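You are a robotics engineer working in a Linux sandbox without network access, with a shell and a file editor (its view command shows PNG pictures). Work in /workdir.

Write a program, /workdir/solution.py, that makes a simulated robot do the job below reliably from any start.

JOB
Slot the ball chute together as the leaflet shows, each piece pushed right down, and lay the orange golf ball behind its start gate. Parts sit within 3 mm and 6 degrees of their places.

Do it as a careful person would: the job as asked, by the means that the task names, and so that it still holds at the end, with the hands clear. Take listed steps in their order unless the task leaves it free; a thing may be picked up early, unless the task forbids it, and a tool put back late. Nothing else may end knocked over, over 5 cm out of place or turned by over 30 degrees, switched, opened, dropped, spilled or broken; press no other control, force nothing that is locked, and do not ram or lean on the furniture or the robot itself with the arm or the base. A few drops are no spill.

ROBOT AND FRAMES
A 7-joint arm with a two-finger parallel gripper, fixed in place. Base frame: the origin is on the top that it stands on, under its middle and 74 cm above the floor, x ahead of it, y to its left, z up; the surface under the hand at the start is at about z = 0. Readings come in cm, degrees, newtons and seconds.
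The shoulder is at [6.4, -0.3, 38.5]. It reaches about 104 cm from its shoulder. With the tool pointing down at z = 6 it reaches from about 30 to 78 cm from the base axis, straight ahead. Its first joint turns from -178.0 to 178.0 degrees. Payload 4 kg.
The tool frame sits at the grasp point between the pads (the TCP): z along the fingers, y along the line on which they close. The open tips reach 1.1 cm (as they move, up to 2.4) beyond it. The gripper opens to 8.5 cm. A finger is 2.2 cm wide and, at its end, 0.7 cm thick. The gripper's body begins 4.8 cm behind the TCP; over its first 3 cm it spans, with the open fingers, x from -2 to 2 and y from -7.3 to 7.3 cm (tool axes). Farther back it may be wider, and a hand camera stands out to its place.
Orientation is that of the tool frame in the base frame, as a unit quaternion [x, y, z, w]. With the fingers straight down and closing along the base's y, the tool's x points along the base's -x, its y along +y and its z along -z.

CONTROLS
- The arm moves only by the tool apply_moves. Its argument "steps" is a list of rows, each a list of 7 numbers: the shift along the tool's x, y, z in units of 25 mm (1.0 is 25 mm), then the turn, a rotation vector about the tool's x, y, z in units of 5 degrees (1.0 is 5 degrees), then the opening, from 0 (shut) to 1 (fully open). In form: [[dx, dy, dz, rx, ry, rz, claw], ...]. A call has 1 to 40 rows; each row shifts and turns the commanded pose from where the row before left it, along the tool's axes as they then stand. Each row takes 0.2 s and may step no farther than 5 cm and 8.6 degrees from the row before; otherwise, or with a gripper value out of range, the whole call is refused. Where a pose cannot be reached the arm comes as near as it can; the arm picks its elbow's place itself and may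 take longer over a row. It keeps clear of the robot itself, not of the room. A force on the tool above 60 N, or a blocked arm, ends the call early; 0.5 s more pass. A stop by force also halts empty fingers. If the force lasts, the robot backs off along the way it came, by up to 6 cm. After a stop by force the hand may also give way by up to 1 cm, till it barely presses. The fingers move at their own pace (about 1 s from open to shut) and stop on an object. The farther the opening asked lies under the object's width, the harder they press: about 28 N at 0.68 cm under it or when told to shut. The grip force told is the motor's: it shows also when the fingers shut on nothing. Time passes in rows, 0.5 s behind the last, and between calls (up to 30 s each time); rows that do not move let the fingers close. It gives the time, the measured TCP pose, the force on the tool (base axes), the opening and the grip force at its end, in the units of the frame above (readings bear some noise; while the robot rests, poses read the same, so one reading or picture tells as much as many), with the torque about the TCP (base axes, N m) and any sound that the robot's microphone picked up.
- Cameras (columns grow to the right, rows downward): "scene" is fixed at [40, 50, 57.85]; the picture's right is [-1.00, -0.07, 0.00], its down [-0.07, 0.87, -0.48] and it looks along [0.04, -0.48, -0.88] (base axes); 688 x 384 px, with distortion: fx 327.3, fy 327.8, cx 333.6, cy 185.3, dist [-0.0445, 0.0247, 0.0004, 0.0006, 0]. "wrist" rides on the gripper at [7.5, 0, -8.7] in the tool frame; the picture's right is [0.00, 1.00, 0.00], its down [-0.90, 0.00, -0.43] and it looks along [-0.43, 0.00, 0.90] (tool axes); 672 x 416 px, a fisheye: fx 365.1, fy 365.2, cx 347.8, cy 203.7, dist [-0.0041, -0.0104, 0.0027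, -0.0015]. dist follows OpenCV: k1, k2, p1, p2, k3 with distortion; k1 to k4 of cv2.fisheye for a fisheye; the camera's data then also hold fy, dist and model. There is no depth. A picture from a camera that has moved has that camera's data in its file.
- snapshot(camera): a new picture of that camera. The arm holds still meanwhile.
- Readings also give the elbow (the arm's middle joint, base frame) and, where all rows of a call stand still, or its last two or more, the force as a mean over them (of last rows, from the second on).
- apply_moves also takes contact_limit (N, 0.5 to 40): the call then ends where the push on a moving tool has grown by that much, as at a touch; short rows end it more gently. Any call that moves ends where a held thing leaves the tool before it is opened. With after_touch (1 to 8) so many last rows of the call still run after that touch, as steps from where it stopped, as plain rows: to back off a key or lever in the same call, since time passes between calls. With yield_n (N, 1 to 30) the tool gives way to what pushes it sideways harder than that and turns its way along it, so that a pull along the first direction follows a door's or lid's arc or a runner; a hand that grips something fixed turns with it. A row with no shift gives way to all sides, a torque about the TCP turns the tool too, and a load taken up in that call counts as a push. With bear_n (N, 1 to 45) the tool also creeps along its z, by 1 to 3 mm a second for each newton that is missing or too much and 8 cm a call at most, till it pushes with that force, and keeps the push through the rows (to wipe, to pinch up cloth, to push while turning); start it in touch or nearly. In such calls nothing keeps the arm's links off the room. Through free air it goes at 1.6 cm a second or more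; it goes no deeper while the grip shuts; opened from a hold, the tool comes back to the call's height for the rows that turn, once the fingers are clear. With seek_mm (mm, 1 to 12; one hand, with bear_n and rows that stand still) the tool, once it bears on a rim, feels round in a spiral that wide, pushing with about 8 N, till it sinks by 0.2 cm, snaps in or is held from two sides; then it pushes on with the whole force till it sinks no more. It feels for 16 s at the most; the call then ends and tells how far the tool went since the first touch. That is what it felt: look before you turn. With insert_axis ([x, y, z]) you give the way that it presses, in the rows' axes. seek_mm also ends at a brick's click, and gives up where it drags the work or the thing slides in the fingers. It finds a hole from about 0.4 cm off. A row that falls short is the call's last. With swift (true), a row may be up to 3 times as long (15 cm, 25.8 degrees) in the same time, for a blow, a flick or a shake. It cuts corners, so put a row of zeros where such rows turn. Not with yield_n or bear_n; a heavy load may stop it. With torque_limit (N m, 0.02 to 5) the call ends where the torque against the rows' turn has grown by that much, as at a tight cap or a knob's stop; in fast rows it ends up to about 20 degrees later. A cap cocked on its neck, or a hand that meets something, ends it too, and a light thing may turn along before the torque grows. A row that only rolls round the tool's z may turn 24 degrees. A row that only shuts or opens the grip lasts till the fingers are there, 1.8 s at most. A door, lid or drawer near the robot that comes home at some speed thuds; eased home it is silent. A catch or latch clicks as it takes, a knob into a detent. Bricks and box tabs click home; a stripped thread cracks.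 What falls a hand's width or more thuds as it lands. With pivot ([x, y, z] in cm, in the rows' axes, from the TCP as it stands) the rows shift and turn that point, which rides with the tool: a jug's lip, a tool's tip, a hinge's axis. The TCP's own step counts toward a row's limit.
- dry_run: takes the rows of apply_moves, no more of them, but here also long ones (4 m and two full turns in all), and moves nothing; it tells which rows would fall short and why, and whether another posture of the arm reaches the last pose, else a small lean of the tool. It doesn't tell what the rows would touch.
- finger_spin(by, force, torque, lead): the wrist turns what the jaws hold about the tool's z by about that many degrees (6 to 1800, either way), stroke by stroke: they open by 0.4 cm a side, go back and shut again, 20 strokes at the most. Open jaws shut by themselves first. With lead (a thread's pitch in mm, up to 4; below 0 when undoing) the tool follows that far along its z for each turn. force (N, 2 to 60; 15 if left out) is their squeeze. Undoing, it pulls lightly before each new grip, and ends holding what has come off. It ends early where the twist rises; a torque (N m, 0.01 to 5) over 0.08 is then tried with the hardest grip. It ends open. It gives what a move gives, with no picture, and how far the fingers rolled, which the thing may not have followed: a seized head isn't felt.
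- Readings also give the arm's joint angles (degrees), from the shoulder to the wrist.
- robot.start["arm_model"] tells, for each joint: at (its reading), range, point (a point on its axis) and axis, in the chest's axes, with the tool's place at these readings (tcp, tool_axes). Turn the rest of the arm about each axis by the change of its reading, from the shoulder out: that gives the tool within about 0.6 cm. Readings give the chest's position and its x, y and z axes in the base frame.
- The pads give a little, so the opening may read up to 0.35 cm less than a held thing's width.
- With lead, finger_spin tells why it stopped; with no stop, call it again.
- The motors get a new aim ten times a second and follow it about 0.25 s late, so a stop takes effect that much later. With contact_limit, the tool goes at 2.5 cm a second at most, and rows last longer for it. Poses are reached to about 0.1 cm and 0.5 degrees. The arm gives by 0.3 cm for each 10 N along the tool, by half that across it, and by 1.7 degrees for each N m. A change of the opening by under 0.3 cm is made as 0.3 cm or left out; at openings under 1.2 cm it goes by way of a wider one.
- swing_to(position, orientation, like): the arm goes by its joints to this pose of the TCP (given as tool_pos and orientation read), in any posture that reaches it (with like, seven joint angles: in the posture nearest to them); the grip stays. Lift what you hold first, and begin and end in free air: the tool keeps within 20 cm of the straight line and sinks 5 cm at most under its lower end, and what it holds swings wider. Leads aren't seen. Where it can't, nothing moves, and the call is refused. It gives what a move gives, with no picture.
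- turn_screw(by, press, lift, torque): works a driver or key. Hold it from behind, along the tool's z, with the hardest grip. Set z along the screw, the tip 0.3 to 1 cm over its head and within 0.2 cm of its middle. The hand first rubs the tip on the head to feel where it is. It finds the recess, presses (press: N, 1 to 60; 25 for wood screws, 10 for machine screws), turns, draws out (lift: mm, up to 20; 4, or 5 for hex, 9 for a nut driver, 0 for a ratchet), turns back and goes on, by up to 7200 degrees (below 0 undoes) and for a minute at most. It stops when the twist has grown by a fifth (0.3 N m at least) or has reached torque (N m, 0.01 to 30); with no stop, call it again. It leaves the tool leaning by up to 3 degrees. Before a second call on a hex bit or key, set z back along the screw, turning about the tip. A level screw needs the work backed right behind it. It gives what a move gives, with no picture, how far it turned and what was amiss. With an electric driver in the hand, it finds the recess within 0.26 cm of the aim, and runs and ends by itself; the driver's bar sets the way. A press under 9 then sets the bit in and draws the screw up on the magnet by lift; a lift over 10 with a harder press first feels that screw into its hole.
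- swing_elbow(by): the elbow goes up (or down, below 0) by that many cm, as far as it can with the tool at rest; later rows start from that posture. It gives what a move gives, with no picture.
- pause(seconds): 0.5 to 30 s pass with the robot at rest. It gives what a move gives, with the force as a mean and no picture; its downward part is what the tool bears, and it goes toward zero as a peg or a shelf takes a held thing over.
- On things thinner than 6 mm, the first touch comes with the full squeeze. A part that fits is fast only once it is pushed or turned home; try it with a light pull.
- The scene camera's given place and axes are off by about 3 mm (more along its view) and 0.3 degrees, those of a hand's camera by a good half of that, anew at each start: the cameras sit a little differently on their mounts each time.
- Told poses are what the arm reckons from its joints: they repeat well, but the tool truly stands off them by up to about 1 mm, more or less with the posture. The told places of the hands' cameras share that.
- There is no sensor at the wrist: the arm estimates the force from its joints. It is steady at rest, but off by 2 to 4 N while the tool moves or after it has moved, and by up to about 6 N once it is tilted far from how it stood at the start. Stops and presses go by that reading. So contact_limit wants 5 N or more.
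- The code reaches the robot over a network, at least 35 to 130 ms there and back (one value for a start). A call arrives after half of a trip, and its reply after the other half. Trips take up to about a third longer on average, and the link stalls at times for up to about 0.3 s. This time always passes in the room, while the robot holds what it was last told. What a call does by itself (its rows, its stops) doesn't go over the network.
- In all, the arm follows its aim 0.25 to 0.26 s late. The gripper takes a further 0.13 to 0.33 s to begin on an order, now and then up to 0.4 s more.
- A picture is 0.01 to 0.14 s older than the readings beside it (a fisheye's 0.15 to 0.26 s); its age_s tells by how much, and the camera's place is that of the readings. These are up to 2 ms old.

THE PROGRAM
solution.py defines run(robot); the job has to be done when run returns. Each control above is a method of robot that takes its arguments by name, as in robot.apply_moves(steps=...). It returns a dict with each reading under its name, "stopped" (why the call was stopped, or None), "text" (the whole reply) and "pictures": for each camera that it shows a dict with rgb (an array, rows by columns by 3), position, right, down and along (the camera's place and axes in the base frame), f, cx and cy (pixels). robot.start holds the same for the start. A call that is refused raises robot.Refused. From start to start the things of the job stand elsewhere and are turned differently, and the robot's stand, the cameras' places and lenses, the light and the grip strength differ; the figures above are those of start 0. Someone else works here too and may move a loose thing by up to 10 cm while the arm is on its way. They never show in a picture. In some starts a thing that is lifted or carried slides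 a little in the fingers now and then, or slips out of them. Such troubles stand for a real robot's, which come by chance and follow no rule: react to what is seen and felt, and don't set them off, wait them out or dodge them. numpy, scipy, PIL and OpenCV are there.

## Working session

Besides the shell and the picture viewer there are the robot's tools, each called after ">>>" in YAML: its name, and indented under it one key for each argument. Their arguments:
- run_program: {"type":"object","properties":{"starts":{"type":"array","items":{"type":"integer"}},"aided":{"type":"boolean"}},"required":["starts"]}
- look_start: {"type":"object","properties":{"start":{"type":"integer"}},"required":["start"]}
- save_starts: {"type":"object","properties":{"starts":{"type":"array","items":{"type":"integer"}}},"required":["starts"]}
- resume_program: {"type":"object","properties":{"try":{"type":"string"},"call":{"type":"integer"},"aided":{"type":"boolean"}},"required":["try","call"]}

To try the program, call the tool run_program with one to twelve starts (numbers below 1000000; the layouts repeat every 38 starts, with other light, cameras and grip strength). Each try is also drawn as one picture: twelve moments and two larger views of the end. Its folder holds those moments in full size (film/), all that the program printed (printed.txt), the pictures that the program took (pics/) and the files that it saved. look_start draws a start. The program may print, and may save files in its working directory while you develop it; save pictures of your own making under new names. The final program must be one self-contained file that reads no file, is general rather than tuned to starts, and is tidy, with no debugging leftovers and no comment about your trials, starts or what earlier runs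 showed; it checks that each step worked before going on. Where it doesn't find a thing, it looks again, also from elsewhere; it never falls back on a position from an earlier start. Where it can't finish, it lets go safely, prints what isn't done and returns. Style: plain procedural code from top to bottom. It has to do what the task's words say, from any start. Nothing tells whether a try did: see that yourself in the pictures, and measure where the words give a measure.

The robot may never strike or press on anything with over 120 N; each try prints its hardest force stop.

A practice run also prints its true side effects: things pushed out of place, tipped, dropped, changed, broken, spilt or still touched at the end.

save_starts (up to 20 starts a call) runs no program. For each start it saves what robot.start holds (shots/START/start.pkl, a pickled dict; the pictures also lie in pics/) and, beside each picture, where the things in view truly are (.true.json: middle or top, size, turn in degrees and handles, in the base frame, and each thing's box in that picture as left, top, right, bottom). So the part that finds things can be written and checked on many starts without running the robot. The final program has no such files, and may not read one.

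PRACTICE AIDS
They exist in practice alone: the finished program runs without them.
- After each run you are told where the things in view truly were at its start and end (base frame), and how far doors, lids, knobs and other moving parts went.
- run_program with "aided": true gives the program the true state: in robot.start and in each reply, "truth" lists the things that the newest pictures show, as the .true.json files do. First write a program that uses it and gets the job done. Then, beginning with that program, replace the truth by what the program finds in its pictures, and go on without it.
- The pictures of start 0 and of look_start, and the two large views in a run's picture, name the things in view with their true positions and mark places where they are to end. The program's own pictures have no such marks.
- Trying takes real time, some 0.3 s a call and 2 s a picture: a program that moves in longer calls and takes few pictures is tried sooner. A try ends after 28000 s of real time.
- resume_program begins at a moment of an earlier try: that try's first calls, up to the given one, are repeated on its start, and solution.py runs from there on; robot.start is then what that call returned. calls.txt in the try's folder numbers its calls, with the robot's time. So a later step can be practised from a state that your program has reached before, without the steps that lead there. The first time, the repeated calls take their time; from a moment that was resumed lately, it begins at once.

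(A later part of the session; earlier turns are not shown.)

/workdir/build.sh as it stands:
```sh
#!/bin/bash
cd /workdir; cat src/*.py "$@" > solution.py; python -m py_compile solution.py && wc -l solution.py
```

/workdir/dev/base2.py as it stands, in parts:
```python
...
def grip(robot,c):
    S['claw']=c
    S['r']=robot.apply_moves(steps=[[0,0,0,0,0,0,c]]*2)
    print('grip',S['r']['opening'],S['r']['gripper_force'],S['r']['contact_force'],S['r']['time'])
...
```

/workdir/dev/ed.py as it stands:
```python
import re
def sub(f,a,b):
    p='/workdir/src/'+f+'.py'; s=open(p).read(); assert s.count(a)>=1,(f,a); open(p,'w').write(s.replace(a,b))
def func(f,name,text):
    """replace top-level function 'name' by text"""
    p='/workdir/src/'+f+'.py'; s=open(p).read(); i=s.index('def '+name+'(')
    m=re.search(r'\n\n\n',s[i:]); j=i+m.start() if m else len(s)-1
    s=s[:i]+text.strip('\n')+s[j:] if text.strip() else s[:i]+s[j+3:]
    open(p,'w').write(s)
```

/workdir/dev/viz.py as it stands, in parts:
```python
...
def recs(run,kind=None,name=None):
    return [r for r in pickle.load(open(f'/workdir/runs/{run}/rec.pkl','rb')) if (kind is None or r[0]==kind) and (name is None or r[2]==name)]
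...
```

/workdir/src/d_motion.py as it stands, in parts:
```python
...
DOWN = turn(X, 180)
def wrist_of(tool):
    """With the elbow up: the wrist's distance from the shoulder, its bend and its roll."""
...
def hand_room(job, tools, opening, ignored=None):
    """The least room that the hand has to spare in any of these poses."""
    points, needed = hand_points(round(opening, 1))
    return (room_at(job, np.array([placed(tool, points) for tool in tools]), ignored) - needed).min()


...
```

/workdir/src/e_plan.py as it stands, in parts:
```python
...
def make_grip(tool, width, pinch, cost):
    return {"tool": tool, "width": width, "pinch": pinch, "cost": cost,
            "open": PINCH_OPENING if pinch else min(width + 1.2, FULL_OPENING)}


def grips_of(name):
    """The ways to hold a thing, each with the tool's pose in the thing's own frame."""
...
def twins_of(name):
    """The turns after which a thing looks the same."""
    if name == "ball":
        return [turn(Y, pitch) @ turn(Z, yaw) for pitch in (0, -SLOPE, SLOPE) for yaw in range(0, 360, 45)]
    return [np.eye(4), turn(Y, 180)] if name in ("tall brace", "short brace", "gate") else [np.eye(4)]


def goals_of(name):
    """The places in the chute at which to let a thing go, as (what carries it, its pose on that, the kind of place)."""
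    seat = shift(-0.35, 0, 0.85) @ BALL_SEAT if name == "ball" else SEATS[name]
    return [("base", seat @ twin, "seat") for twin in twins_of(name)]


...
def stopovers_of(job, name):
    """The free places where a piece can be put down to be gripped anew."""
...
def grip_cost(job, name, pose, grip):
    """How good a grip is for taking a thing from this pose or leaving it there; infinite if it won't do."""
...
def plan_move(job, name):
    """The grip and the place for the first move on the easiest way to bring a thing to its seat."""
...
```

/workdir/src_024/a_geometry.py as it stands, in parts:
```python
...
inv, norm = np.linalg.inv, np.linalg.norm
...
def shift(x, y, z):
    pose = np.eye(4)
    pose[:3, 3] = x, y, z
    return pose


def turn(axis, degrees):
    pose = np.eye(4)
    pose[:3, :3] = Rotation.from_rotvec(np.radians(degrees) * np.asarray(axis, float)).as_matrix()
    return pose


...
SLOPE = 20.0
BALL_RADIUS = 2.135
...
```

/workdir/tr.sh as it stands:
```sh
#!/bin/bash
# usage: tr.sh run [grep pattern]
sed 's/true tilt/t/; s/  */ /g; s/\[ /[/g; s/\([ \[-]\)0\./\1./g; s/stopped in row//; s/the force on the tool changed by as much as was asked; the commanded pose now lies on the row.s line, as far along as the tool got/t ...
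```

>>> run_program:
  starts: [112,113,114,115,116,117,118,119,120,121]
  aided: true

```text
start 112: the program ran to its end; ended at 623 s after 512 calls; force stops 0; side effects: none; picture: runs/027_start112/film.png
truly, at the start (base frame, cm): tall brace middle [61.5, 12.0, 6.8], turned 135.0 degrees; short brace middle [65.8, 16.2, 3.2], turned 135.0 degrees; chute bed middle [76.7, 39.9, 2.3], turned -45.0 degrees; chute side middle [44.9, 8.1, 6.3], turned -45.0 degrees; chute side middle [48.4, 11.7, 6.3], turned -45.0 degrees; start gate middle [70.0, 20.5, 3.9], turned 135.0 degrees; orange golf ball middle [74.3, 24.7, 4.0], turned 45.0 degrees; ball chute leaflet middle [44.1, 46.7, 13.3], turned 50.0 degrees; chute base middle [57.6, 28.6, 1.5], turned 45.0 degrees; chute work board middle [61.5, 24.7, 1.3], turned 45.0 degrees; green long-sleeved shirt middle [33.1, -5.0, 2.6], its own corners (two of the hem, then the upper outer ends) [[36.8, -7.8, 0.3], [34.0, -11.3, 0.1], [27.0, -7.5, 1.6], [30.1, 3.2, 0.4]], the middle of its top edge [23.8, -9.5, 0.2], 17% lying open
truly, at the end (base frame, cm): tall brace middle [51.6, 22.6, 7.0], turned 135.0 degrees; short brace middle [59.7, 30.8, 3.3], turned 135.0 degrees; chute bed middle [57.9, 28.9, 6.8], turned 45.0 degrees; chute side middle [59.8, 26.8, 7.7], turned 45.0 degrees; chute side middle [55.8, 30.8, 7.7], turned 45.0 degrees; start gate middle [57.2, 28.1, 9.5], turned 135.0 degrees; orange golf ball middle [55.5, 26.5, 10.6], turned 179.0 degrees; chute work board middle [61.5, 24.7, 1.3], turned 45.0 degrees; chute base middle [57.6, 28.6, 1.5], turned 45.0 degrees; ball chute leaflet middle [44.1, 46.7, 13.3], turned 50.0 degrees; green long-sleeved shirt middle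 [33.1, -5.0, 2.6], its own corners (two of the hem, then the upper outer ends) [[36.8, -7.8, 0.3], [34.0, -11.3, 0.1], [27.0, -7.5, 1.6], [30.1, 3.2, 0.4]], the middle of its top edge [23.8, -9.5, 0.2], 17% lying open
bed: it slipped out of the fingers
The chute is slotted together and the ball lies behind its gate.

start 113: the program ran to its end; ended at 525 s after 428 calls; force stops 0; side effects: none; picture: runs/027_start113/film.png
truly, at the start (base frame, cm): tall brace middle [35.0, 47.0, 6.8], turned -180.0 degrees; short brace middle [35.0, 53.0, 3.2], turned -180.0 degrees; chute bed middle [26.0, 77.5, 2.3], turned 0.0 degrees; chute side middle [26.0, 32.5, 6.3], turned 0.0 degrees; chute side middle [26.0, 37.5, 6.3], turned 0.0 degrees; start gate middle [35.0, 59.0, 3.9], turned -180.0 degrees; orange golf ball middle [35.0, 65.0, 4.0], turned 90.0 degrees; ball chute leaflet middle [-0.6, 55.3, 13.3], turned 89.0 degrees; chute base middle [20.5, 56.0, 1.5], turned 90.0 degrees
truly, at the end (base frame, cm): tall brace middle [20.4, 47.5, 7.1], turned -180.0 degrees; short brace middle [20.4, 59.0, 3.4], turned -180.0 degrees; chute bed middle [20.3, 56.5, 6.8], turned 90.0 degrees; chute side middle [23.3, 56.3, 7.7], turned 90.0 degrees; chute side middle [17.6, 56.2, 7.7], turned 90.0 degrees; start gate middle [20.4, 55.2, 9.5], turned -180.0 degrees; orange golf ball middle [27.7, 43.6, 2.8], turned -159.0 degrees; ball chute leaflet middle [-0.6, 55.3, 13.3], turned 89.0 degrees; chute base middle [20.5, 56.0, 1.5], turned 90.0 degrees; chute work board middle [26.0, 56.0, 1.3], turned 90.0 degrees
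ball: it slipped out of the fingers
Stopped: the hand can't get hold of the ball where it lies.
Not in place: ball.

start 114: the program ran to its end; ended at 974 s after 758 calls; force stops 0; side effects: none; picture: runs/027_start114/film.png
truly, at the start (base frame, cm): tall brace middle [54.4, 4.9, 6.8], turned 135.0 degrees; short brace middle [58.7, 9.2, 3.2], turned 135.0 degrees; chute bed middle [69.7, 32.9, 2.3], turned -45.0 degrees; chute side middle [37.8, 1.1, 6.3], turned -45.0 degrees; chute side middle [41.4, 4.6, 6.3], turned -45.0 degrees; start gate middle [62.9, 13.4, 3.9], turned 135.0 degrees; orange golf ball middle [67.2, 17.7, 4.0], turned 45.0 degrees; chute base middle [50.6, 21.6, 1.5], turned 45.0 degrees; chute work board middle [54.4, 17.7, 1.3], turned 45.0 degrees; ball chute leaflet middle [33.2, 39.0, 13.3], turned 46.0 degrees
truly, at the end (base frame, cm): tall brace middle [44.6, 15.4, 7.0], turned 135.0 degrees; short brace middle [52.7, 23.6, 3.4], turned 135.0 degrees; chute bed middle [50.8, 21.8, 6.8], turned 46.0 degrees; chute side middle [52.8, 19.7, 7.7], turned 45.0 degrees; chute side middle [48.7, 23.7, 7.7], turned 45.0 degrees; start gate middle [50.1, 21.0, 9.6], turned 135.0 degrees; orange golf ball middle [48.4, 19.4, 10.6], turned 97.0 degrees; chute work board middle [54.5, 17.7, 1.3], turned 45.0 degrees; chute base middle [50.6, 21.5, 1.5], turned 45.0 degrees; ball chute leaflet middle [33.2, 39.0, 13.3], turned 46.0 degrees; green long-sleeved shirt middle [26.0, -12.0, 2.6], its own corners (two of the hem, then the upper outer ends) [[29.7, -14.9, 0.3], [26.9, -18.3, 0.1], [19.9, -14.6, 1.6], [23.0, -3.9, 0.4]], the middle of its top edge [16.7, -16.6, 0.2], 17% lying open
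gate: it slipped out of the fingers
gate: it would not go down into its place
The chute is slotted together and the ball lies behind its gate.

start 115: the program ran to its end; ended at 694 s after 589 calls; force stops 0; side effects: none; picture: runs/027_start115/film.png
truly, at the start (base frame, cm): tall brace middle [40.0, 42.0, 6.8], turned -180.0 degrees; short brace middle [40.0, 48.0, 3.2], turned 180.0 degrees; chute bed middle [31.0, 72.5, 2.3], turned 0.0 degrees; chute side middle [31.0, 27.5, 6.3], turned 0.0 degrees; chute side middle [31.0, 32.5, 6.3], turned 0.0 degrees; start gate middle [40.0, 54.0, 3.9], turned 180.0 degrees; orange golf ball middle [40.0, 60.0, 4.0], turned 90.0 degrees; ball chute leaflet middle [1.9, 53.1, 13.3], turned 92.0 degrees; chute base middle [25.5, 51.0, 1.5], turned 90.0 degrees; chute work board middle [31.0, 51.0, 1.3], turned 90.0 degrees; green long-sleeved shirt middle [31.9, 9.9, 2.6], its own corners (two of the hem, then the upper outer ends) [[36.5, 10.5, 0.3], [37.0, 6.1, 0.1], [29.4, 3.8, 1.6], [24.0, 13.5, 0.4]], the middle of its top edge [28.6, 0.1, 0.2], 17% lying open
truly, at the end (base frame, cm): tall brace middle [25.5, 42.4, 7.0], turned -180.0 degrees; short brace middle [25.5, 53.9, 3.3], turned -180.0 degrees; chute bed middle [25.5, 51.3, 6.8], turned 90.0 degrees; chute side middle [28.3, 51.2, 7.7], turned 90.0 degrees; chute side middle [22.7, 51.2, 7.7], turned 90.0 degrees; start gate middle [25.5, 50.2, 9.5], turned -180.0 degrees; orange golf ball middle [25.6, 47.9, 10.6], turned 142.0 degrees; chute work board middle [31.0, 50.9, 1.3], turned 90.0 degrees; chute base middle [25.5, 50.9, 1.5], turned 90.0 degrees; ball chute leaflet middle [1.9, 53.1, 13.3], turned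 92.0 degrees; green long-sleeved shirt middle [31.9, 9.9, 2.6], its own corners (two of the hem, then the upper outer ends) [[36.5, 10.5, 0.3], [37.0, 6.1, 0.1], [29.4, 3.8, 1.6], [24.0, 13.5, 0.4]], the middle of its top edge [28.6, 0.1, 0.2], 17% lying open
second side: it slipped out of the fingers
The chute is slotted together and the ball lies behind its gate.

start 116: the program ran to its end; ended at 558 s after 465 calls; force stops 0; side effects: none; picture: runs/027_start116/film.png
truly, at the start (base frame, cm): tall brace middle [40.0, 37.0, 6.8], turned -180.0 degrees; short brace middle [40.0, 43.0, 3.2], turned -180.0 degrees; chute bed middle [31.0, 67.5, 2.3], turned 0.0 degrees; chute side middle [31.0, 22.5, 6.3], turned 0.0 degrees; chute side middle [31.0, 27.5, 6.3], turned 0.0 degrees; start gate middle [40.0, 49.0, 3.9], turned -180.0 degrees; orange golf ball middle [40.0, 55.0, 4.0], turned 90.0 degrees; chute work board middle [31.0, 46.0, 1.3], turned 90.0 degrees; green long-sleeved shirt middle [31.9, 4.9, 2.6], its own corners (two of the hem, then the upper outer ends) [[36.5, 5.5, 0.3], [37.0, 1.1, 0.1], [29.4, -1.2, 1.6], [24.0, 8.5, 0.4]], the middle of its top edge [28.6, -4.9, 0.2], 17% lying open
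truly, at the end (base frame, cm): tall brace middle [25.5, 37.5, 7.0], turned -180.0 degrees; short brace middle [25.5, 49.0, 3.4], turned -180.0 degrees; chute bed middle [25.4, 46.5, 6.8], turned 90.0 degrees; chute side middle [28.3, 46.3, 7.7], turned 90.0 degrees; chute side middle [22.6, 46.3, 7.7], turned 90.0 degrees; start gate middle [25.4, 45.4, 9.6], turned -180.0 degrees; orange golf ball middle [25.4, 43.0, 10.6], turned 139.0 degrees; chute work board middle [31.0, 46.0, 1.3], turned 90.0 degrees; chute base middle [25.5, 46.0, 1.5], turned 90.0 degrees; ball chute leaflet middle [1.5, 49.2, 13.3], turned 85.0 degrees; green long-sleeved shirt middle [31.9, 4.9, 2.6], its own corners (two of the hem, then the upper outer ends) [[36.5, 5.5, 0.3], [37.0, 1.1, 0.1], [29.4, -1.2, 1.6], [24.0, 8.5, 0.4]], the middle of its top edge [28.6, -4.9, 0.2], 17% lying open
tall brace: it slipped out of the fingers
The chute is slotted together and the ball lies behind its gate.

start 117: the program ran to its end; ended at 627 s after 528 calls; force stops 0; side effects: none; picture: runs/027_start117/film.png
truly, at the start (base frame, cm): tall brace middle [35.0, 37.0, 6.8], turned -180.0 degrees; short brace middle [35.0, 43.0, 3.2], turned -180.0 degrees; chute bed middle [26.0, 67.5, 2.3], turned 0.0 degrees; chute side middle [26.0, 22.5, 6.3], turned 0.0 degrees; chute side middle [26.0, 27.5, 6.3], turned 0.0 degrees; start gate middle [35.0, 49.0, 3.9], turned -180.0 degrees; orange golf ball middle [35.0, 55.0, 4.0], turned 90.0 degrees; ball chute leaflet middle [-3.6, 47.0, 13.3], turned 80.0 degrees; chute base middle [20.5, 46.0, 1.5], turned 90.0 degrees; chute work board middle [26.0, 46.0, 1.3], turned 90.0 degrees
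truly, at the end (base frame, cm): tall brace middle [20.6, 37.5, 7.0], turned 180.0 degrees; short brace middle [20.5, 49.0, 3.4], turned 180.0 degrees; chute bed middle [20.6, 46.5, 6.8], turned 90.0 degrees; chute side middle [23.4, 46.3, 7.7], turned 90.0 degrees; chute side middle [17.7, 46.3, 7.7], turned 90.0 degrees; start gate middle [20.6, 45.3, 9.6], turned -180.0 degrees; orange golf ball middle [20.6, 43.0, 10.6], turned 143.0 degrees; chute work board middle [26.0, 46.0, 1.3], turned 90.0 degrees; chute base middle [20.5, 46.0, 1.5], turned 90.0 degrees; ball chute leaflet middle [-3.6, 47.0, 13.3], turned 80.0 degrees; green long-sleeved shirt middle [26.9, 4.9, 2.6], its own corners (two of the hem, then the upper outer ends) [[31.5, 5.5, 0.3], [32.0, 1.1, 0.1], [24.4, -1.2, 1.6], [19.0, 8.5, 0.4]], the middle of its top edge [23.6, -4.9, 0.2], 17% lying open
bed: it slipped out of the fingers
The chute is slotted together and the ball lies behind its gate.

start 118: the program ran to its end; ended at 830 s after 675 calls; force stops 0; side effects: none; picture: runs/027_start118/film.png
truly, at the start (base frame, cm): tall brace middle [54.4, 4.9, 6.8], turned 135.0 degrees; short brace middle [58.7, 9.2, 3.2], turned 135.0 degrees; chute bed middle [69.7, 32.9, 2.3], turned -45.0 degrees; chute side middle [37.8, 1.1, 6.3], turned -45.0 degrees; chute side middle [41.4, 4.6, 6.3], turned -45.0 degrees; start gate middle [62.9, 13.4, 3.9], turned 135.0 degrees; orange golf ball middle [67.2, 17.7, 4.0], turned 45.0 degrees; chute base middle [50.6, 21.6, 1.5], turned 45.0 degrees; ball chute leaflet middle [30.7, 36.4, 13.3], turned 53.0 degrees; chute work board middle [54.5, 17.7, 1.3], turned 45.0 degrees
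truly, at the end (base frame, cm): tall brace middle [44.5, 15.5, 7.0], turned 135.0 degrees; short brace middle [52.6, 23.7, 3.3], turned 135.0 degrees; chute bed middle [50.8, 21.8, 6.8], turned 45.0 degrees; chute side middle [52.7, 19.7, 7.7], turned 45.0 degrees; chute side middle [48.7, 23.7, 7.7], turned 45.0 degrees; start gate middle [50.1, 21.1, 9.6], turned 135.0 degrees; orange golf ball middle [48.4, 19.4, 10.6], turned 97.0 degrees; chute work board middle [54.4, 17.6, 1.3], turned 45.0 degrees; chute base middle [50.5, 21.5, 1.5], turned 45.0 degrees; ball chute leaflet middle [30.7, 36.4, 13.3], turned 53.0 degrees; green long-sleeved shirt middle [26.0, -12.0, 2.6], its own corners (two of the hem, then the upper outer ends) [[29.7, -14.9, 0.3], [26.9, -18.3, 0.1], [19.9, -14.6, 1.6], [23.0, -3.9, 0.4]], the middle of its top edge [16.7, -16.6, 0.2], 17% lying open
second side: it slipped out of the fingers
second side: it slipped out of the fingers
The chute is slotted together and the ball lies behind its gate.

start 119: the program ran to its end; ended at 501 s after 414 calls; force stops 0; side effects: none; picture: runs/027_start119/film.png
truly, at the start (base frame, cm): tall brace middle [61.5, 12.0, 6.8], turned 135.0 degrees; short brace middle [65.8, 16.2, 3.2], turned 135.0 degrees; chute bed middle [76.7, 39.9, 2.3], turned -45.0 degrees; chute side middle [44.9, 8.1, 6.3], turned -45.0 degrees; chute side middle [48.4, 11.7, 6.3], turned -45.0 degrees; start gate middle [70.0, 20.5, 3.9], turned 135.0 degrees; orange golf ball middle [74.3, 24.7, 4.0], turned 45.0 degrees; chute work board middle [61.5, 24.7, 1.3], turned 45.0 degrees; chute base middle [57.6, 28.6, 1.5], turned 45.0 degrees; green long-sleeved shirt middle [33.1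, -5.0, 2.6], its own corners (two of the hem, then the upper outer ends) [[36.8, -7.8, 0.3], [34.0, -11.3, 0.1], [27.0, -7.5, 1.6], [30.1, 3.2, 0.4]], the middle of its top edge [23.8, -9.5, 0.2], 17% lying open; ball chute leaflet middle [45.2, 46.9, 13.3], turned 43.0 degrees
truly, at the end (base frame, cm): tall brace middle [51.6, 22.6, 7.0], turned 135.0 degrees; short brace middle [59.8, 30.8, 3.3], turned 135.0 degrees; chute bed middle [57.9, 29.0, 6.8], turned 45.0 degrees; chute side middle [59.9, 26.8, 7.7], turned 45.0 degrees; chute side middle [55.8, 30.8, 7.7], turned 45.0 degrees; start gate middle [57.1, 28.2, 9.5], turned 135.0 degrees; orange golf ball middle [55.5, 26.5, 10.6], turned 179.0 degrees; chute work board middle [61.5, 24.7, 1.3], turned 45.0 degrees; chute base middle [57.7, 28.6, 1.5], turned 45.0 degrees; ball chute leaflet middle [45.2, 46.9, 13.3], turned 43.0 degrees; green long-sleeved shirt middle [33.1, -5.0, 2.6], its own corners (two of the hem, then the upper outer ends) [[36.8, -7.8, 0.3], [34.0, -11.3, 0.1], [27.0, -7.5, 1.6], [30.1, 3.2, 0.4]], the middle of its top edge [23.8, -9.5, 0.2], 17% lying open
The chute is slotted together and the ball lies behind its gate.

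start 120: the program ran to its end; ended at 613 s after 522 calls; force stops 0; side effects: none; picture: runs/027_start120/film.png
truly, at the start (base frame, cm): tall brace middle [54.4, 4.9, 6.8], turned 135.0 degrees; short brace middle [58.7, 9.2, 3.2], turned 135.0 degrees; chute bed middle [69.7, 32.9, 2.3], turned -45.0 degrees; chute side middle [37.8, 1.1, 6.3], turned -45.0 degrees; chute side middle [41.4, 4.6, 6.3], turned -45.0 degrees; start gate middle [62.9, 13.4, 3.9], turned 135.0 degrees; orange golf ball middle [67.2, 17.7, 4.0], turned 45.0 degrees; chute base middle [50.6, 21.6, 1.5], turned 45.0 degrees; chute work board middle [54.5, 17.7, 1.3], turned 45.0 degrees; ball chute leaflet middle [31.0, 34.6, 13.3], turned 39.0 degrees
truly, at the end (base frame, cm): tall brace middle [44.6, 15.6, 7.0], turned 135.0 degrees; short brace middle [52.7, 23.7, 3.3], turned 135.0 degrees; chute bed middle [50.9, 21.9, 6.8], turned 45.0 degrees; chute side middle [52.8, 19.8, 7.7], turned 45.0 degrees; chute side middle [48.8, 23.8, 7.7], turned 45.0 degrees; start gate middle [50.1, 21.1, 9.6], turned 135.0 degrees; orange golf ball middle [48.4, 19.5, 10.6], turned 96.0 degrees; chute work board middle [54.5, 17.7, 1.3], turned 45.0 degrees; chute base middle [50.6, 21.6, 1.5], turned 45.0 degrees; ball chute leaflet middle [31.0, 34.6, 13.3], turned 39.0 degrees; green long-sleeved shirt middle [26.0, -12.0, 2.6], its own corners (two of the hem, then the upper outer ends) [[29.7, -14.9, 0.3], [26.9, -18.3, 0.1], [19.9, -14.6, 1.6], [23.0, -3.9, 0.4]], the middle of its top edge [16.7, -16.6, 0.2], 17% lying open
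short brace: it slipped out of the fingers
The chute is slotted together and the ball lies behind its gate.

start 121: the program ran to its end; ended at 522 s after 417 calls; force stops 0; side effects: none; picture: runs/027_start121/film.png
truly, at the start (base frame, cm): tall brace middle [54.4, 4.9, 6.8], turned 135.0 degrees; short brace middle [58.7, 9.2, 3.2], turned 135.0 degrees; chute bed middle [69.7, 32.9, 2.3], turned -45.0 degrees; chute side middle [37.8, 1.1, 6.3], turned -45.0 degrees; chute side middle [41.4, 4.6, 6.3], turned -45.0 degrees; start gate middle [62.9, 13.4, 3.9], turned 135.0 degrees; orange golf ball middle [67.2, 17.7, 4.0], turned 45.0 degrees; chute work board middle [54.4, 17.7, 1.3], turned 45.0 degrees; chute base middle [50.6, 21.6, 1.5], turned 45.0 degrees; ball chute leaflet middle [34.6, 39.9, 13.3], turned 42.0 degrees
truly, at the end (base frame, cm): tall brace middle [44.6, 15.5, 7.0], turned 135.0 degrees; short brace middle [52.7, 23.7, 3.4], turned 135.0 degrees; chute bed middle [50.9, 21.8, 6.8], turned 45.0 degrees; chute side middle [52.8, 19.8, 7.7], turned 45.0 degrees; chute side middle [48.8, 23.8, 7.7], turned 45.0 degrees; start gate middle [50.1, 21.1, 9.5], turned 135.0 degrees; orange golf ball middle [48.5, 19.4, 10.6], turned 95.0 degrees; chute work board middle [54.5, 17.7, 1.3], turned 45.0 degrees; chute base middle [50.6, 21.6, 1.5], turned 45.0 degrees; ball chute leaflet middle [34.6, 39.9, 13.3], turned 42.0 degrees; green long-sleeved shirt middle [26.0, -12.0, 2.6], its own corners (two of the hem, then the upper outer ends) [[29.7, -14.9, 0.3], [26.9, -18.3, 0.1], [19.9, -14.6, 1.6], [23.0, -3.9, 0.4]], the middle of its top edge [16.7, -16.6, 0.2], 17% lying open
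The chute is slotted together and the ball lies behind its gate.
```

```bash
cd /workdir && for r in 113 114 118 119 121; do echo == $r; ./tr.sh 027_start$r 'DROP|opening|BLOCK|LETGO|STOP|DRY|FORCE|SWING|False|find_piece' 140; done; ./tr.sh 027_start113 'ball' 170 | tail -4;  ./tr.sh 027_start114 'gate' 190 | tail -32; cat t13.py
```

```text
== 113
395 485 DROP ball 3 of 13
398 490 opening 3.56 3.6699999999999995
399 491 LETGO RuntimeError: it slipped out of the fingers
424 519 SWING [9.3, 13.4, -59.1, 120.5, -2.1, 25.0, 27.3] [26.7, 8.8, -37.1, 121.1, -19.2, 26.3, 43.6]
== 114
339 415 DROP gate 7 of 9
342 421 opening .0 .1
343 422 LETGO RuntimeError: it slipped out of the fingers
358 438 inspect gate False .5 moved [.09 .14 .41 .42 1.83 -.96] ERR [-5.26 -1.04 8.95] t 114 yaw 156.0
382 464 find_piece gate .94 [3.67 2.67 8.03 -99.86 -139.01 38.85] ERR [-.16 -.04 -.10] t 114 yaw 156.0 7s
404 491 SWING [-40.0, 17.5, -59.9, 117.4, 1.2, 27.1, 29.1] [-19.6, 11.2, -32.8, 117.8, -21.6, 29.2, 50.6]
488 623 STOP  7: touch [.6, -.3, -.4] [-82.6, 74.3, -40.4, 127.7, -72.5, 11.8, 2.2]
490 626 BLOCKED gate [.00 .00 .00] miss [-.07 .04 1.56] [.1, .0, -.5]
502 638 STOP  7: touch [1.1, -1.6, -1.0] [-83.3, 76.0, -37.8, 126.4, -69.7, 16.7, 2.4]
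504 641 BLOCKED gate [.00 .00 .00] miss [.11 .06 1.57] [1.2, -1.7, -1.1]
517 652 STOP  6: touch [-.2, -2.5, -.2] [-82.8, 76.1, -35.8, 125.7, -67.7, 19.8, 2.0]
519 655 BLOCKED gate [-.06 .16 .00] miss [.08 .29 1.54] [-.2, -2.3, -.6]
530 666 STOP  7: touch [-.2, -1.0, .3] [-82.7, 76.3, -34.5, 124.7, -67.1, 22.2, 1.6]
532 669 BLOCKED gate [.06 -.16 .00] miss [-.12 -.05 1.54] [-.9, -.9, .0]
545 681 STOP  7: touch [-.8, .2, .6] [-83.1, 77.4, -34.4, 124.5, -67.6, 23.0, 3.1]
547 684 BLOCKED gate [.16 -.06 -.00] miss [.05 -.09 1.59] [-.5, .1, -.9]
547 684 LETGO RuntimeError: it would not go down into its place
566 712 SWING [25.7, 42.9, -4.0, 61.3, -154.4, -90.2, 58.0] [28.9, 42.6, 2.9, 61.5, 21.7, 89.1, -119.2]
== 118
270 332 DROP second side 3 of 20
273 337 opening .0 .1
274 338 LETGO RuntimeError: it slipped out of the fingers
289 356 inspect second side False .12 moved [-.13 .01 -.52 .18 -.14 -.68] ERR [-4.75 .11 17.34] t 90 yaw -46.0
313 384 find_piece second side .91 [-23.58 .34 2.91 .16 -.07 -90.89] ERR [-.00 -.04 -.13] t 90 yaw -46.0 8s
364 450 STOP  5: the held thing left the tool; the commanded pose is now the measured one [.4, -1.1, -.1] [-32.6, 46.5, -21.2, 91.4, -13.6, 
364 452 LETGO RuntimeError: it slipped out of the fingers
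379 470 inspect second side False .34 moved [1.04 .79 1.14 -24.41 .09 -2.11] ERR [.99 1.49 18.18] t 90 yaw -46.0
403 497 find_piece second side .89 [-24.24 -2.26 2.91 -.12 .37 -91.34] ERR [-.02 -.06 -.17] t 90 yaw -46.0 8s
467 581 STOP  6: touch [.7, 1.2, -.6] [41.2, 55.8, 22.4, 86.9, 4.7, 79.3, 16.4]
469 584 BLOCKED second side [.00 .00 .00] miss [-.07 .06 1.67] [.1, 1.2, .3]
478 593 STOP  7: touch [-.8, 1.2, .0] [40.7, 56.1, 21.4, 86.7, 5.4, 79.4, 15.9]
480 596 BLOCKED second side [.00 .00 .00] miss [-.12 .04 1.66] [-.7, 1.3, .0]
== 119
 45 62 DROP tall brace 7 of 7
 48 68 opening .64 .1
== 121
 42 60 DROP tall brace 5 of 7
 45 66 opening .65 .1
385 471 PLAN ball span [.00 .00 1.45 166.30 -68.88 -.00] seat [-3.55 .00 9.16 7.85 18.96 44.53] wrist [71.07 71.03 -20.75] [65.10 80.17 11.52] 1s
394 485 grip ball .97 [.01 .08 .00] 4.24
395 485 DROP ball 3 of 13
414 508 inspect ball True .99 moved [-21.39 7.28 -14.22 .21 .09 -.00] ERR [-.15 -.17 -.16] t 101 yaw -159.0
478 606 grip gate 1.0 [.11 .06 .04 .58 -.53 .20] 4.39 ERR [-.04 -.17 -.12] t 90 yaw -90.0
482 616 grip gate 1.0 [.06 .01 -.00 -.03 -1.01 -.01] 4.39 ERR [-.06 .14 -.15] t 90 yaw 37.0
490 626 SLID gate 1.0 [-.08 -.01 -.04 -.00 3.74 -.11] 4.39 ERR [-.07 .11 -.13] t 90 yaw 41.0
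490 626 BLOCKED gate [.00 .00 .00] miss [-.07 .04 1.56] [.1, .0, -.5]
494 629 grip gate 1.0 [-.00 -.00 -.00 -.02 .12 -.01] 4.39 ERR [-.06 .05 -.11] t 90 yaw 34.0
504 641 grip gate .94 [-.06 .02 -.01 .75 1.76 .51] 4.39 ERR [.01 .05 -.12] t 90 yaw 28.0
504 641 BLOCKED gate [.00 .00 .00] miss [.11 .06 1.57] [1.2, -1.7, -1.1]
508 644 grip gate .95 [.02 -.01 -.00 -.26 -.25 -.13] 4.39 ERR [.01 .09 -.15] t 90 yaw -76.0
519 655 grip gate 1.0 [.07 .01 -.02 -.05 -.83 -.15] 4.39 ERR [-.06 .05 -.15] t 90 yaw 5.0
519 655 BLOCKED gate [-.06 .16 .00] miss [.08 .29 1.54] [-.2, -2.3, -.6]
523 658 grip gate 1.0 [-.11 -.01 .02 -.18 1.58 .01] 4.39 ERR [-.02 .01 -.15] t 91 yaw 17.0
532 669 grip gate 1.0 [.06 .01 -.05 -.06 .80 -.08] 4.39 ERR [-.09 .09 -.16] t 90 yaw 38.0
532 669 BLOCKED gate [.06 -.16 .00] miss [-.12 -.05 1.54] [-.9, -.9, .0]
536 672 grip gate .95 [-.04 -.01 .01 -.21 .58 -.06] 4.39 ERR [-.01 .03 -.07] t 91 yaw 16.0
547 684 grip gate .95 [-.05 .00 -.03 .18 1.81 -.07] 4.39 ERR [-.04 .11 -.11] t 91 yaw 29.0
547 684 BLOCKED gate [.16 -.06 -.00] miss [.05 -.09 1.59] [-.5, .1, -.9]
551 691 grip gate 1.0 [-.02 -.01 -.02 -.15 .73 -.03] 4.39 ERR [-.06 .03 -.07] t 91 yaw 90.0
559 701 grip gate 1.0 [.06 .01 -.01 .16 -.65 .07] 4.39 ERR [-.12 -.01 -.01] t 90 yaw 90.0
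559 701 lower gate [-.00 .00 .00] miss [-.05 -.04 .08] [-.9, -1.4, 3.4]
591 751 inspect gate True .97 moved [-.01 .06 .04 .43 -.08 .18] ERR [-.09 -.06 -.07] t 90 yaw 90.0
603 763 PLAN gate span [-2.09 3.62 -2.09 .00 45.00 .00] slot [-23.50 -5.10 5.60 127.28 -.00 -127.28] wrist [56.00 59.44 146.66] [56.84 75.27 18.54] 11s
613 788 SLID gate 1.0 [.28 .03 -.07 -.15 -3.38 -.11] 4.39 ERR [-.06 -.12 .04] t 90 yaw 90.0
617 795 grip gate 1.0 [-.13 .02 .08 .23 1.68 -.24] 4.39 ERR [.04 -.19 -.05] t 90 yaw 44.0
629 808 grip gate 1.0 [-.01 -.00 -.01 .12 1.06 .03] 4.39 ERR [.08 -.12 -.07] t 90 yaw 42.0
629 808 lower gate [.00 -.00 .00] miss [.12 -.08 .03] [-2.4, -2.0, 15.1]
657 840 inspect gate True .89 moved [.07 -.10 .07 .25 -.51 .07] ERR [-.08 -.08 -.13] t 90 yaw 136.0
657 840 PLAN gate pinch [-.90 4.67 -.00 85.99 31.30 31.30] seat [-.78 .00 4.20 69.28 69.28 69.28] wrist [61.35 87.12 -14.02] [59.24 74.05 146.33] 1s
672 861 grip gate .74 [-.00 .00 .00 -.00 -.00 .00] .64 ERR [.02 -.10 -.09] t 90 yaw -130.0
676 871 grip gate .49 [-.00 .00 .00 -.00 -.00 .00] .64 ERR [-.10 .01 -.11] t 1 yaw 135.0
693 891 grip gate .45 [-.00 .00 .00 -.00 -.00 -.00] .64 ERR [-.12 -.06 -.08] t 0 yaw 135.0
693 891 lower gate [.00 .00 .00] miss [-.02 -.09 .03] [-2.2, -3.2, 13.0]
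709 914 inspect gate True .88 moved [.04 -.07 -.13 -.32 -.05 .17] SEAT [-.16 -.04 -.04] [-.04 -.30 -.07] ERR [-.13 -.03 -.14] t 0 yaw 135.0
from dev.viz import *
import collections
for run in sys.argv[1:]:
    r=recs(run,'plan')[-1]; j=r[3]; name=r[2]; pose=j['poses'][name]; c=collections.Counter(); best=[]
    for g in grips_of(name):
        tool=pose@g['tool']
        if tool[2,2]>-.4: c['down']+=1; continue
        if strain(tool)==np.inf: c['strain']+=1; continue
        h=hand_room(j,[tool],g['open'])
        best.append((round(h,2),grip_cost(j,name,pose,g),tuple(six(g['tool']).round(1))))
    print(run,name,six(pose,j['poses']['board']),c,len(best)); 
    for b in sorted(best)[-3:]: print('  ',b[0],b[1],np.array(b[2]))
    try: t=time.time(); g,p=plan_move(j,name); print('PLAN',six(g['tool']),p[2],time.time()-t)
    except LookupError as e: print(e)
```

```bash
cd /workdir && python t13.py 027_start113 023_start85 018_start55 018_start65 2>&1 | cut -c1-200; cat dev/viz.py | head -40
```

```text
027_start113 ball [-12.44  -1.82   2.72   0.00  -0.01  -0.00] Counter({'strain': 5}) 67
   0.0 inf [   0.00   -0.50    1.40 -116.40  116.40   20.50]
   0.18 0.5152078716052545 [   0.40   -0.50    1.30 -124.70  119.10   37.50]
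   0.18 1.0631080620902167 [   0.40   -0.50    1.30 -107.30 -112.40   -4.90]
the hand can't get hold of the ball where it lies
023_start85 bed [ 14.62   9.61   2.41 -32.22  17.29 -68.46] Counter({'down': 2040, 'strain': 1710}) 138
   -2.54 inf [ 12.30  -0.30   1.00   6.00 143.90  19.00]
   -2.41 inf [  11.90   -0.40    1.50 -157.90    6.60  -49.80]
   -2.41 inf [ 11.90  -0.40   1.50   6.00 143.90  19.00]
the hand can't get hold of the bed where it lies
018_start55 second side [  -5.17   -0.81    2.83 -176.71   -6.53    1.37] Counter({'down': 200, 'strain': 62}) 100
   -0.37 inf [  4.70   2.40  -2.10  29.50  -2.60 167.50]
   -0.28 inf [  9.30   1.60  -2.30 -29.50   2.60 167.50]
   -0.28 inf [  9.30   1.60  -2.30  -1.70 -19.90  -9.90]
the hand can't get hold of the second side where it lies
018_start65 first side [-14.03   0.53   2.59  29.75 -20.62 -72.69] Counter({'down': 200, 'strain': 46}) 116
   0.38 1.1289372594028653 [  5.50   2.30   1.90  15.70 179.30   0.00]
   0.4 2.643539181738872 [  7.70   1.90   2.30  13.90 159.40  -2.50]
   0.4 2.9274229192852976 [  7.70   1.90   2.30 174.90 -15.30  30.80]
the hand can't get hold of the first side where it lies
import numpy as np, cv2, sys, glob, pickle, time
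sys.path.insert(0,'/workdir/dev')
import geo
from geo import stack, save
np.set_printoptions(suppress=True,floatmode='fixed',precision=2,linewidth=200)
exec(''.join(open(f).read() for f in sorted(glob.glob('/workdir/src/*.py'))))
def overlay(job,view,poses=None,sc=2,mask=True):
    im=cv2.resize(np.clip(view['image']*1.2,0,255).astype(np.uint8),None,fx=sc,fy=sc,interpolation=cv2.INTER_CUBIC)
    for name,pose in (poses or job['poses']).items():
        if name not in SHAPES: continue
        e=placed(pose,visible_edges(job,view,name,pose))
        n,m,c=measure_edges(job,view,e,4)
        for (a,b),mm,cc in zip((pixels_of(job,view,e)+.5)*sc-.5,m,c):
            cv2.line(im,tuple((a*16).astype(int)),tuple(((a*.3+b*.7)*16).astype(int)),(0,255,0) if abs(mm)<1.2 and cc>5 else (255,0,255),1,cv2.LINE_AA,4)
    if mask:
        cs,_=cv2.findContours(view['free'],cv2.RETR_LIST,cv2.CHAIN_APPROX_SIMPLE); cv2.drawContours(im,[(c*sc).astype(np.int32) for c in cs],-1,(0,200,255),1)
    return im
def six(T,ref=np.eye(4)):
    E=inv(ref)@T; return np.r_[E[:3,3],turn_between(np.eye(4),E)]
import json
def true_board(n):
    tr=[t for c in('scene','wrist') for t in json.load(open(f'/workdir/shots/{n%38}/pics/000_{c}.true.json'))['things'] if t['name']=='chute bed'][0]
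    return shift(*tr['centre'][:2],0)@turn(Z,tr['yaw']+90)@shift(-21.5,0,0)
def recs(run,kind=None,name=None):
    return [r for r in pickle.load(open(f'/workdir/runs/{run}/rec.pkl','rb')) if (kind is None or r[0]==kind) and (name is None or r[2]==name)]
def crop(job,view,name,pose,size=600,draw=True):
    px=pixels_of(job,view,placed(pose,points_of(name))); lo=np.maximum(px.min(0)-12,0).astype(int); hi=np.minimum(px.max(0)+12,view['free'].shape[::-1]).astype(int)
    sc=size/max(hi-lo)
    im=overlay(job,view,{name:pose} if draw else {'none':0},sc,False)
    return im[int(lo[1]*sc):int(hi[1]*sc),int(lo[0]*sc):int(hi[0]*sc)]
```

```bash
cd /workdir && python - <<'E'
import sys; sys.path.insert(0,'dev')
from ed import sub, func
sub('e_plan','''    grips = []
    if name == "ball":
        for yaw, pitch, roll in itertools.product(range(0, 360, 45), (0, 20, -20), (0, 15, -15)):
            tool = turn(Z, yaw) @ DOWN @ turn(Y, pitch) @ turn(X, roll) @ shift(0, 0, -1.45)
            grips.append(make_grip(tool, 2 * BALL_RADIUS, False, 0))
        return grips
''','''    if name == "ball":
        return [make_grip(DOWN @ shift(0, 0, -1.45), 2 * BALL_RADIUS, False, 0)]
    grips = []
''')
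sub('e_plan','''        return [turn(Y, pitch) @ turn(Z, yaw) for pitch in (0, -SLOPE, SLOPE) for yaw in range(0, 360, 45)]
''','''        angles = itertools.product(range(0, 360, 45), (0, SLOPE, -SLOPE, 35, -35), (0, 15, -15))
        return [turn(Z, yaw) @ turn(Y, pitch) @ turn(X, roll) for yaw, pitch, roll in angles]
''')
sub('e_plan','''    effort = np.array([3 + grip["cost"] for grip in grips])
''','''    if name == "ball":
        turned = [job["poses"][name] @ twin for twin in twins_of(name)]
        job["poses"][name] = min(turned, key=lambda pose: grip_cost(job, name, pose, grips[0]))
    effort = np.array([3 + grip["cost"] for grip in grips])
''')
E
cat > t15.py <<'E'
from dev.viz import *
for run in ['027_start113']+[r[5:] for r in sorted(glob.glob('runs/026_*'))]:
    j=recs(run,'plan','ball')[-1][3]
    g,p=plan_move(j,'ball'); B=j['poses']['base']
    e=lambda T:Rotation.from_matrix(T[:3,:3]).as_euler('ZYX',degrees=True).round()
    print(run,'take',e(inv(B)@j['poses']['ball']),'place',e(p[1]),np.array(wrist_of(j['poses']['ball']@g['tool'])).round(),np.array(wrist_of(B@p[1]@g['tool'])).round(),round(hand_room({'poses':{**j['poses'],'ball':B@p[1]}},[B@p[1]@g['tool']],g['open']),2))
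j=recs('018_start65','plan')[-1][3]; name='first side'; grips=grips_of(name)
places=goals_of(name)+stopovers_of(j,name)
C=np.array([[grip_cost(j,name,j['poses'][c]@p,g) for g in grips] for c,p,_ in places]); T=np.array([grip_cost(j,name,j['poses'][name],g) for g in grips])
print(j['poses']['board'][:2,3],[six(g['tool']).round(0) for g,t in zip(grips,T) if t<np.inf][:12])
for (c,p,k),row in zip(places,C): print(k,six(p).round(0),(row<np.inf).sum(),((row+T)<np.inf).sum())
E
python t15.py | sed 's/\.00//g; s/  */ /g'
```

```text
027_start113 take [-90 20 -15] place [ 0 20 0] [ 62 69 -50] [65 80 11] 0.63
026_start100 take [-45 -0 -0] place [ 0 20 0] [ 66 58 -22] [61 72 9] 0.61
026_start101 take [-45 -20 -0] place [ 0 20 0] [ 62 31 -35] [66 83 13] 0.55
026_start102 take [-45 -20 -0] place [ 0 20 0] [ 62 31 -35] [66 83 13] 0.61
026_start103 take [-0 -0 -0] place [ 0 20 0] [65 54 22] [59 70 8] 0.61
026_start104 take [-45 -0 -0] place [ 0 20 0] [ 66 57 -22] [60 72 9] 0.6
026_start105 take [-45 -0 0] place [ 0 20 0] [ 60 47 -11] [52 59 16] 0.58
026_start106 take [-45 -0 -0] place [ 0 20 0] [ 64 53 -16] [57 66 13] 0.61
026_start107 take [-45 0 -0] place [ 0 20 0] [ 62 50 -17] [56 64 12] 0.63
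026_start108 take [-45 -0 0] place [ 0 20 0] [ 69 65 -15] [62 74 16] 0.59
026_start109 take [-45 -0 -0] place [ 0 20 0] [ 62 50 -17] [56 64 12] 0.63
026_start110 take [-45 -0 -0] place [ 0 20 0] [ 64 53 -16] [57 66 13] 0.55
026_start111 take [-45 -20 -0] place [ 0 20 0] [ 62 31 -35] [66 83 13] 0.63
[21.12 50.95] [array([ 6, 2, 2, 179, -16, -0]), array([ 6, 2, 2, -175, 15, 31]), array([ 6, 2, 2, 16, 179, 0]), array([ 6, 2, 2, -14, -159, -2]), array([ 8, 2, 2, 175, -15, 31]), array([ 8, 2, 2, 14, 159, -2])]
seat [ 0 3 0 90 0 0] 5 0
slot [-18 -0 2 66 -71 -66] 17 0
slot [-18 -11 12 0 -90 0] 81 0
slot [-18 -5 12 0 -90 0] 51 0
slot [-18 0 12 0 -90 0] 50 0
slot [-18 -0 12 127 0 127] 34 0
slot [-18 5 12 127 0 127] 33 0
slot [-18 11 12 127 0 127] 34 0
flat [27 0 2 0 0 90] 0 0
flat [ 16 0 2 127 127 0] 18 0
flat [ 22 -5 2 0 180 0] 22 0
flat [ 16 1 2 -0 -0 -90] 16 4
flat [ 27 1 2 127 -127 -0] 3 0
```

```bash
cd /workdir && python - <<'E'
import sys; sys.path.insert(0,'dev')
from ed import sub
sub('f_job','except (LookupError, RuntimeError, robot.Refused) as reason:','except (LookupError, RuntimeError, ValueError, robot.Refused) as reason:')
E
./build.sh && awk 'length>120' solution.py | wc -l && grep -n -i -E "truth|open\(|pickle|debug|trial[^s]|start [0-9]" solution.py; grep -n "#" solution.py | grep -v -- "-----" | cut -c1-140; sed -n '/^def plan_move/,/^# ---/p' solution.py; tail -22 solution.py; md5sum solution.py
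```

```text
1404 solution.py
0
147:# Upright pieces have x across, y up and z through the card; the bed has x downhill from its hole.
156:# The work board's rack slots: x, y and length.
196:# Where the leaflet puts the pieces, in its order, from the middle of the base's top (x toward the red line).
206:# How the work board's racks and battens hold the pieces.
235:# The palm, the wrist and the housings and cameras on it.
475:# Hue, the leeway in it and the least saturation.
561:        # The worst view counts less, as it may show the piece edge on.
676:    # The pattern nearly repeats, so each wider guess (not slid, slid a little, slid far) must be clearly more alike.
902:# Where the pads may pinch a piece's faces: x, y and the turn of the hand that suits the spot best.
906:# Where they may span a piece from edge to edge: x, y, the direction in which they close and the width there.
1222:# The heights over its seat at which a piece is lined up anew, each just before it meets a slot.
1226:# The tries at one place: how far the aim is shifted across the slot and along it.
1331:        # From a little aside the camera sees past the held thing.
def plan_move(job, name):
    """The grip and the place for the first move on the easiest way to bring a thing to its seat."""
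    grips, goals = grips_of(name), goals_of(name)

    def costs_at(places):
        poses = [job["poses"][carrier] @ pose for carrier, pose, _ in places]
        return np.reshape([grip_cost(job, name, pose, grip) for pose in poses for grip in grips], (-1, len(grips)))

    if name == "ball":
        turned = [job["poses"][name] @ twin for twin in twins_of(name)]
        job["poses"][name] = min(turned, key=lambda pose: grip_cost(job, name, pose, grips[0]))
    effort = np.array([3 + grip["cost"] for grip in grips])
    taking = effort + [grip_cost(job, name, job["poses"][name], grip) for grip in grips]
    places, costs = goals, costs_at(goals)
    if name == "bed":
        level = raised(job["poses"]["base"] @ SEATS[name] @ turn(Y, -SLOPE), 4)
        costs += [strain(level @ grip["tool"]) for grip in grips]
    if (taking + costs).min() > 11:
        others = stopovers_of(job, name)
        places, costs = goals + others, np.vstack([costs, costs_at(others)])
    remaining = np.where(np.arange(len(places)) < len(goals), 0, np.inf)
    for _ in range(3):
        remaining = np.minimum(remaining, (costs + effort + (costs + remaining[:, None]).min(0)).min(1))
    totals = taking + costs + remaining[:, None]
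    if totals.min() == np.inf:
        raise LookupError(f"the hand can't get hold of the {name} where it lies")
    place, grip = np.unravel_index(totals.argmin(), totals.shape)
    return grips[grip], places[place]


# ---------------------------------------------------------------- looking
            print(f"{name}: {setback}")
            upset = True
            let_go(job)


def run(robot):
    job = {"robot": robot, "reading": robot.start, "opening": FULL_OPENING, "mount": np.eye(4), "bias": np.zeros(3),
           "poses": {}, "done": [], "failed": [], "held": None}
    job["aim"] = tool_pose(job)
    try:
        survey(job)
        assemble(job)
    except (LookupError, RuntimeError, ValueError, robot.Refused) as reason:
        print(f"Stopped: {reason}.")
    with contextlib.suppress(robot.Refused):
        let_go(job)
        rise(job, 24)
    undone = [name for name in STEPS if name not in job["done"]]
    if undone:
        print(f"Not in place: {', '.join(undone)}.")
    else:
        print("The chute is slotted together and the ball lies behind its gate.")
5cba5b71ebd16943a834a06ba0ee5d63  solution.py
```

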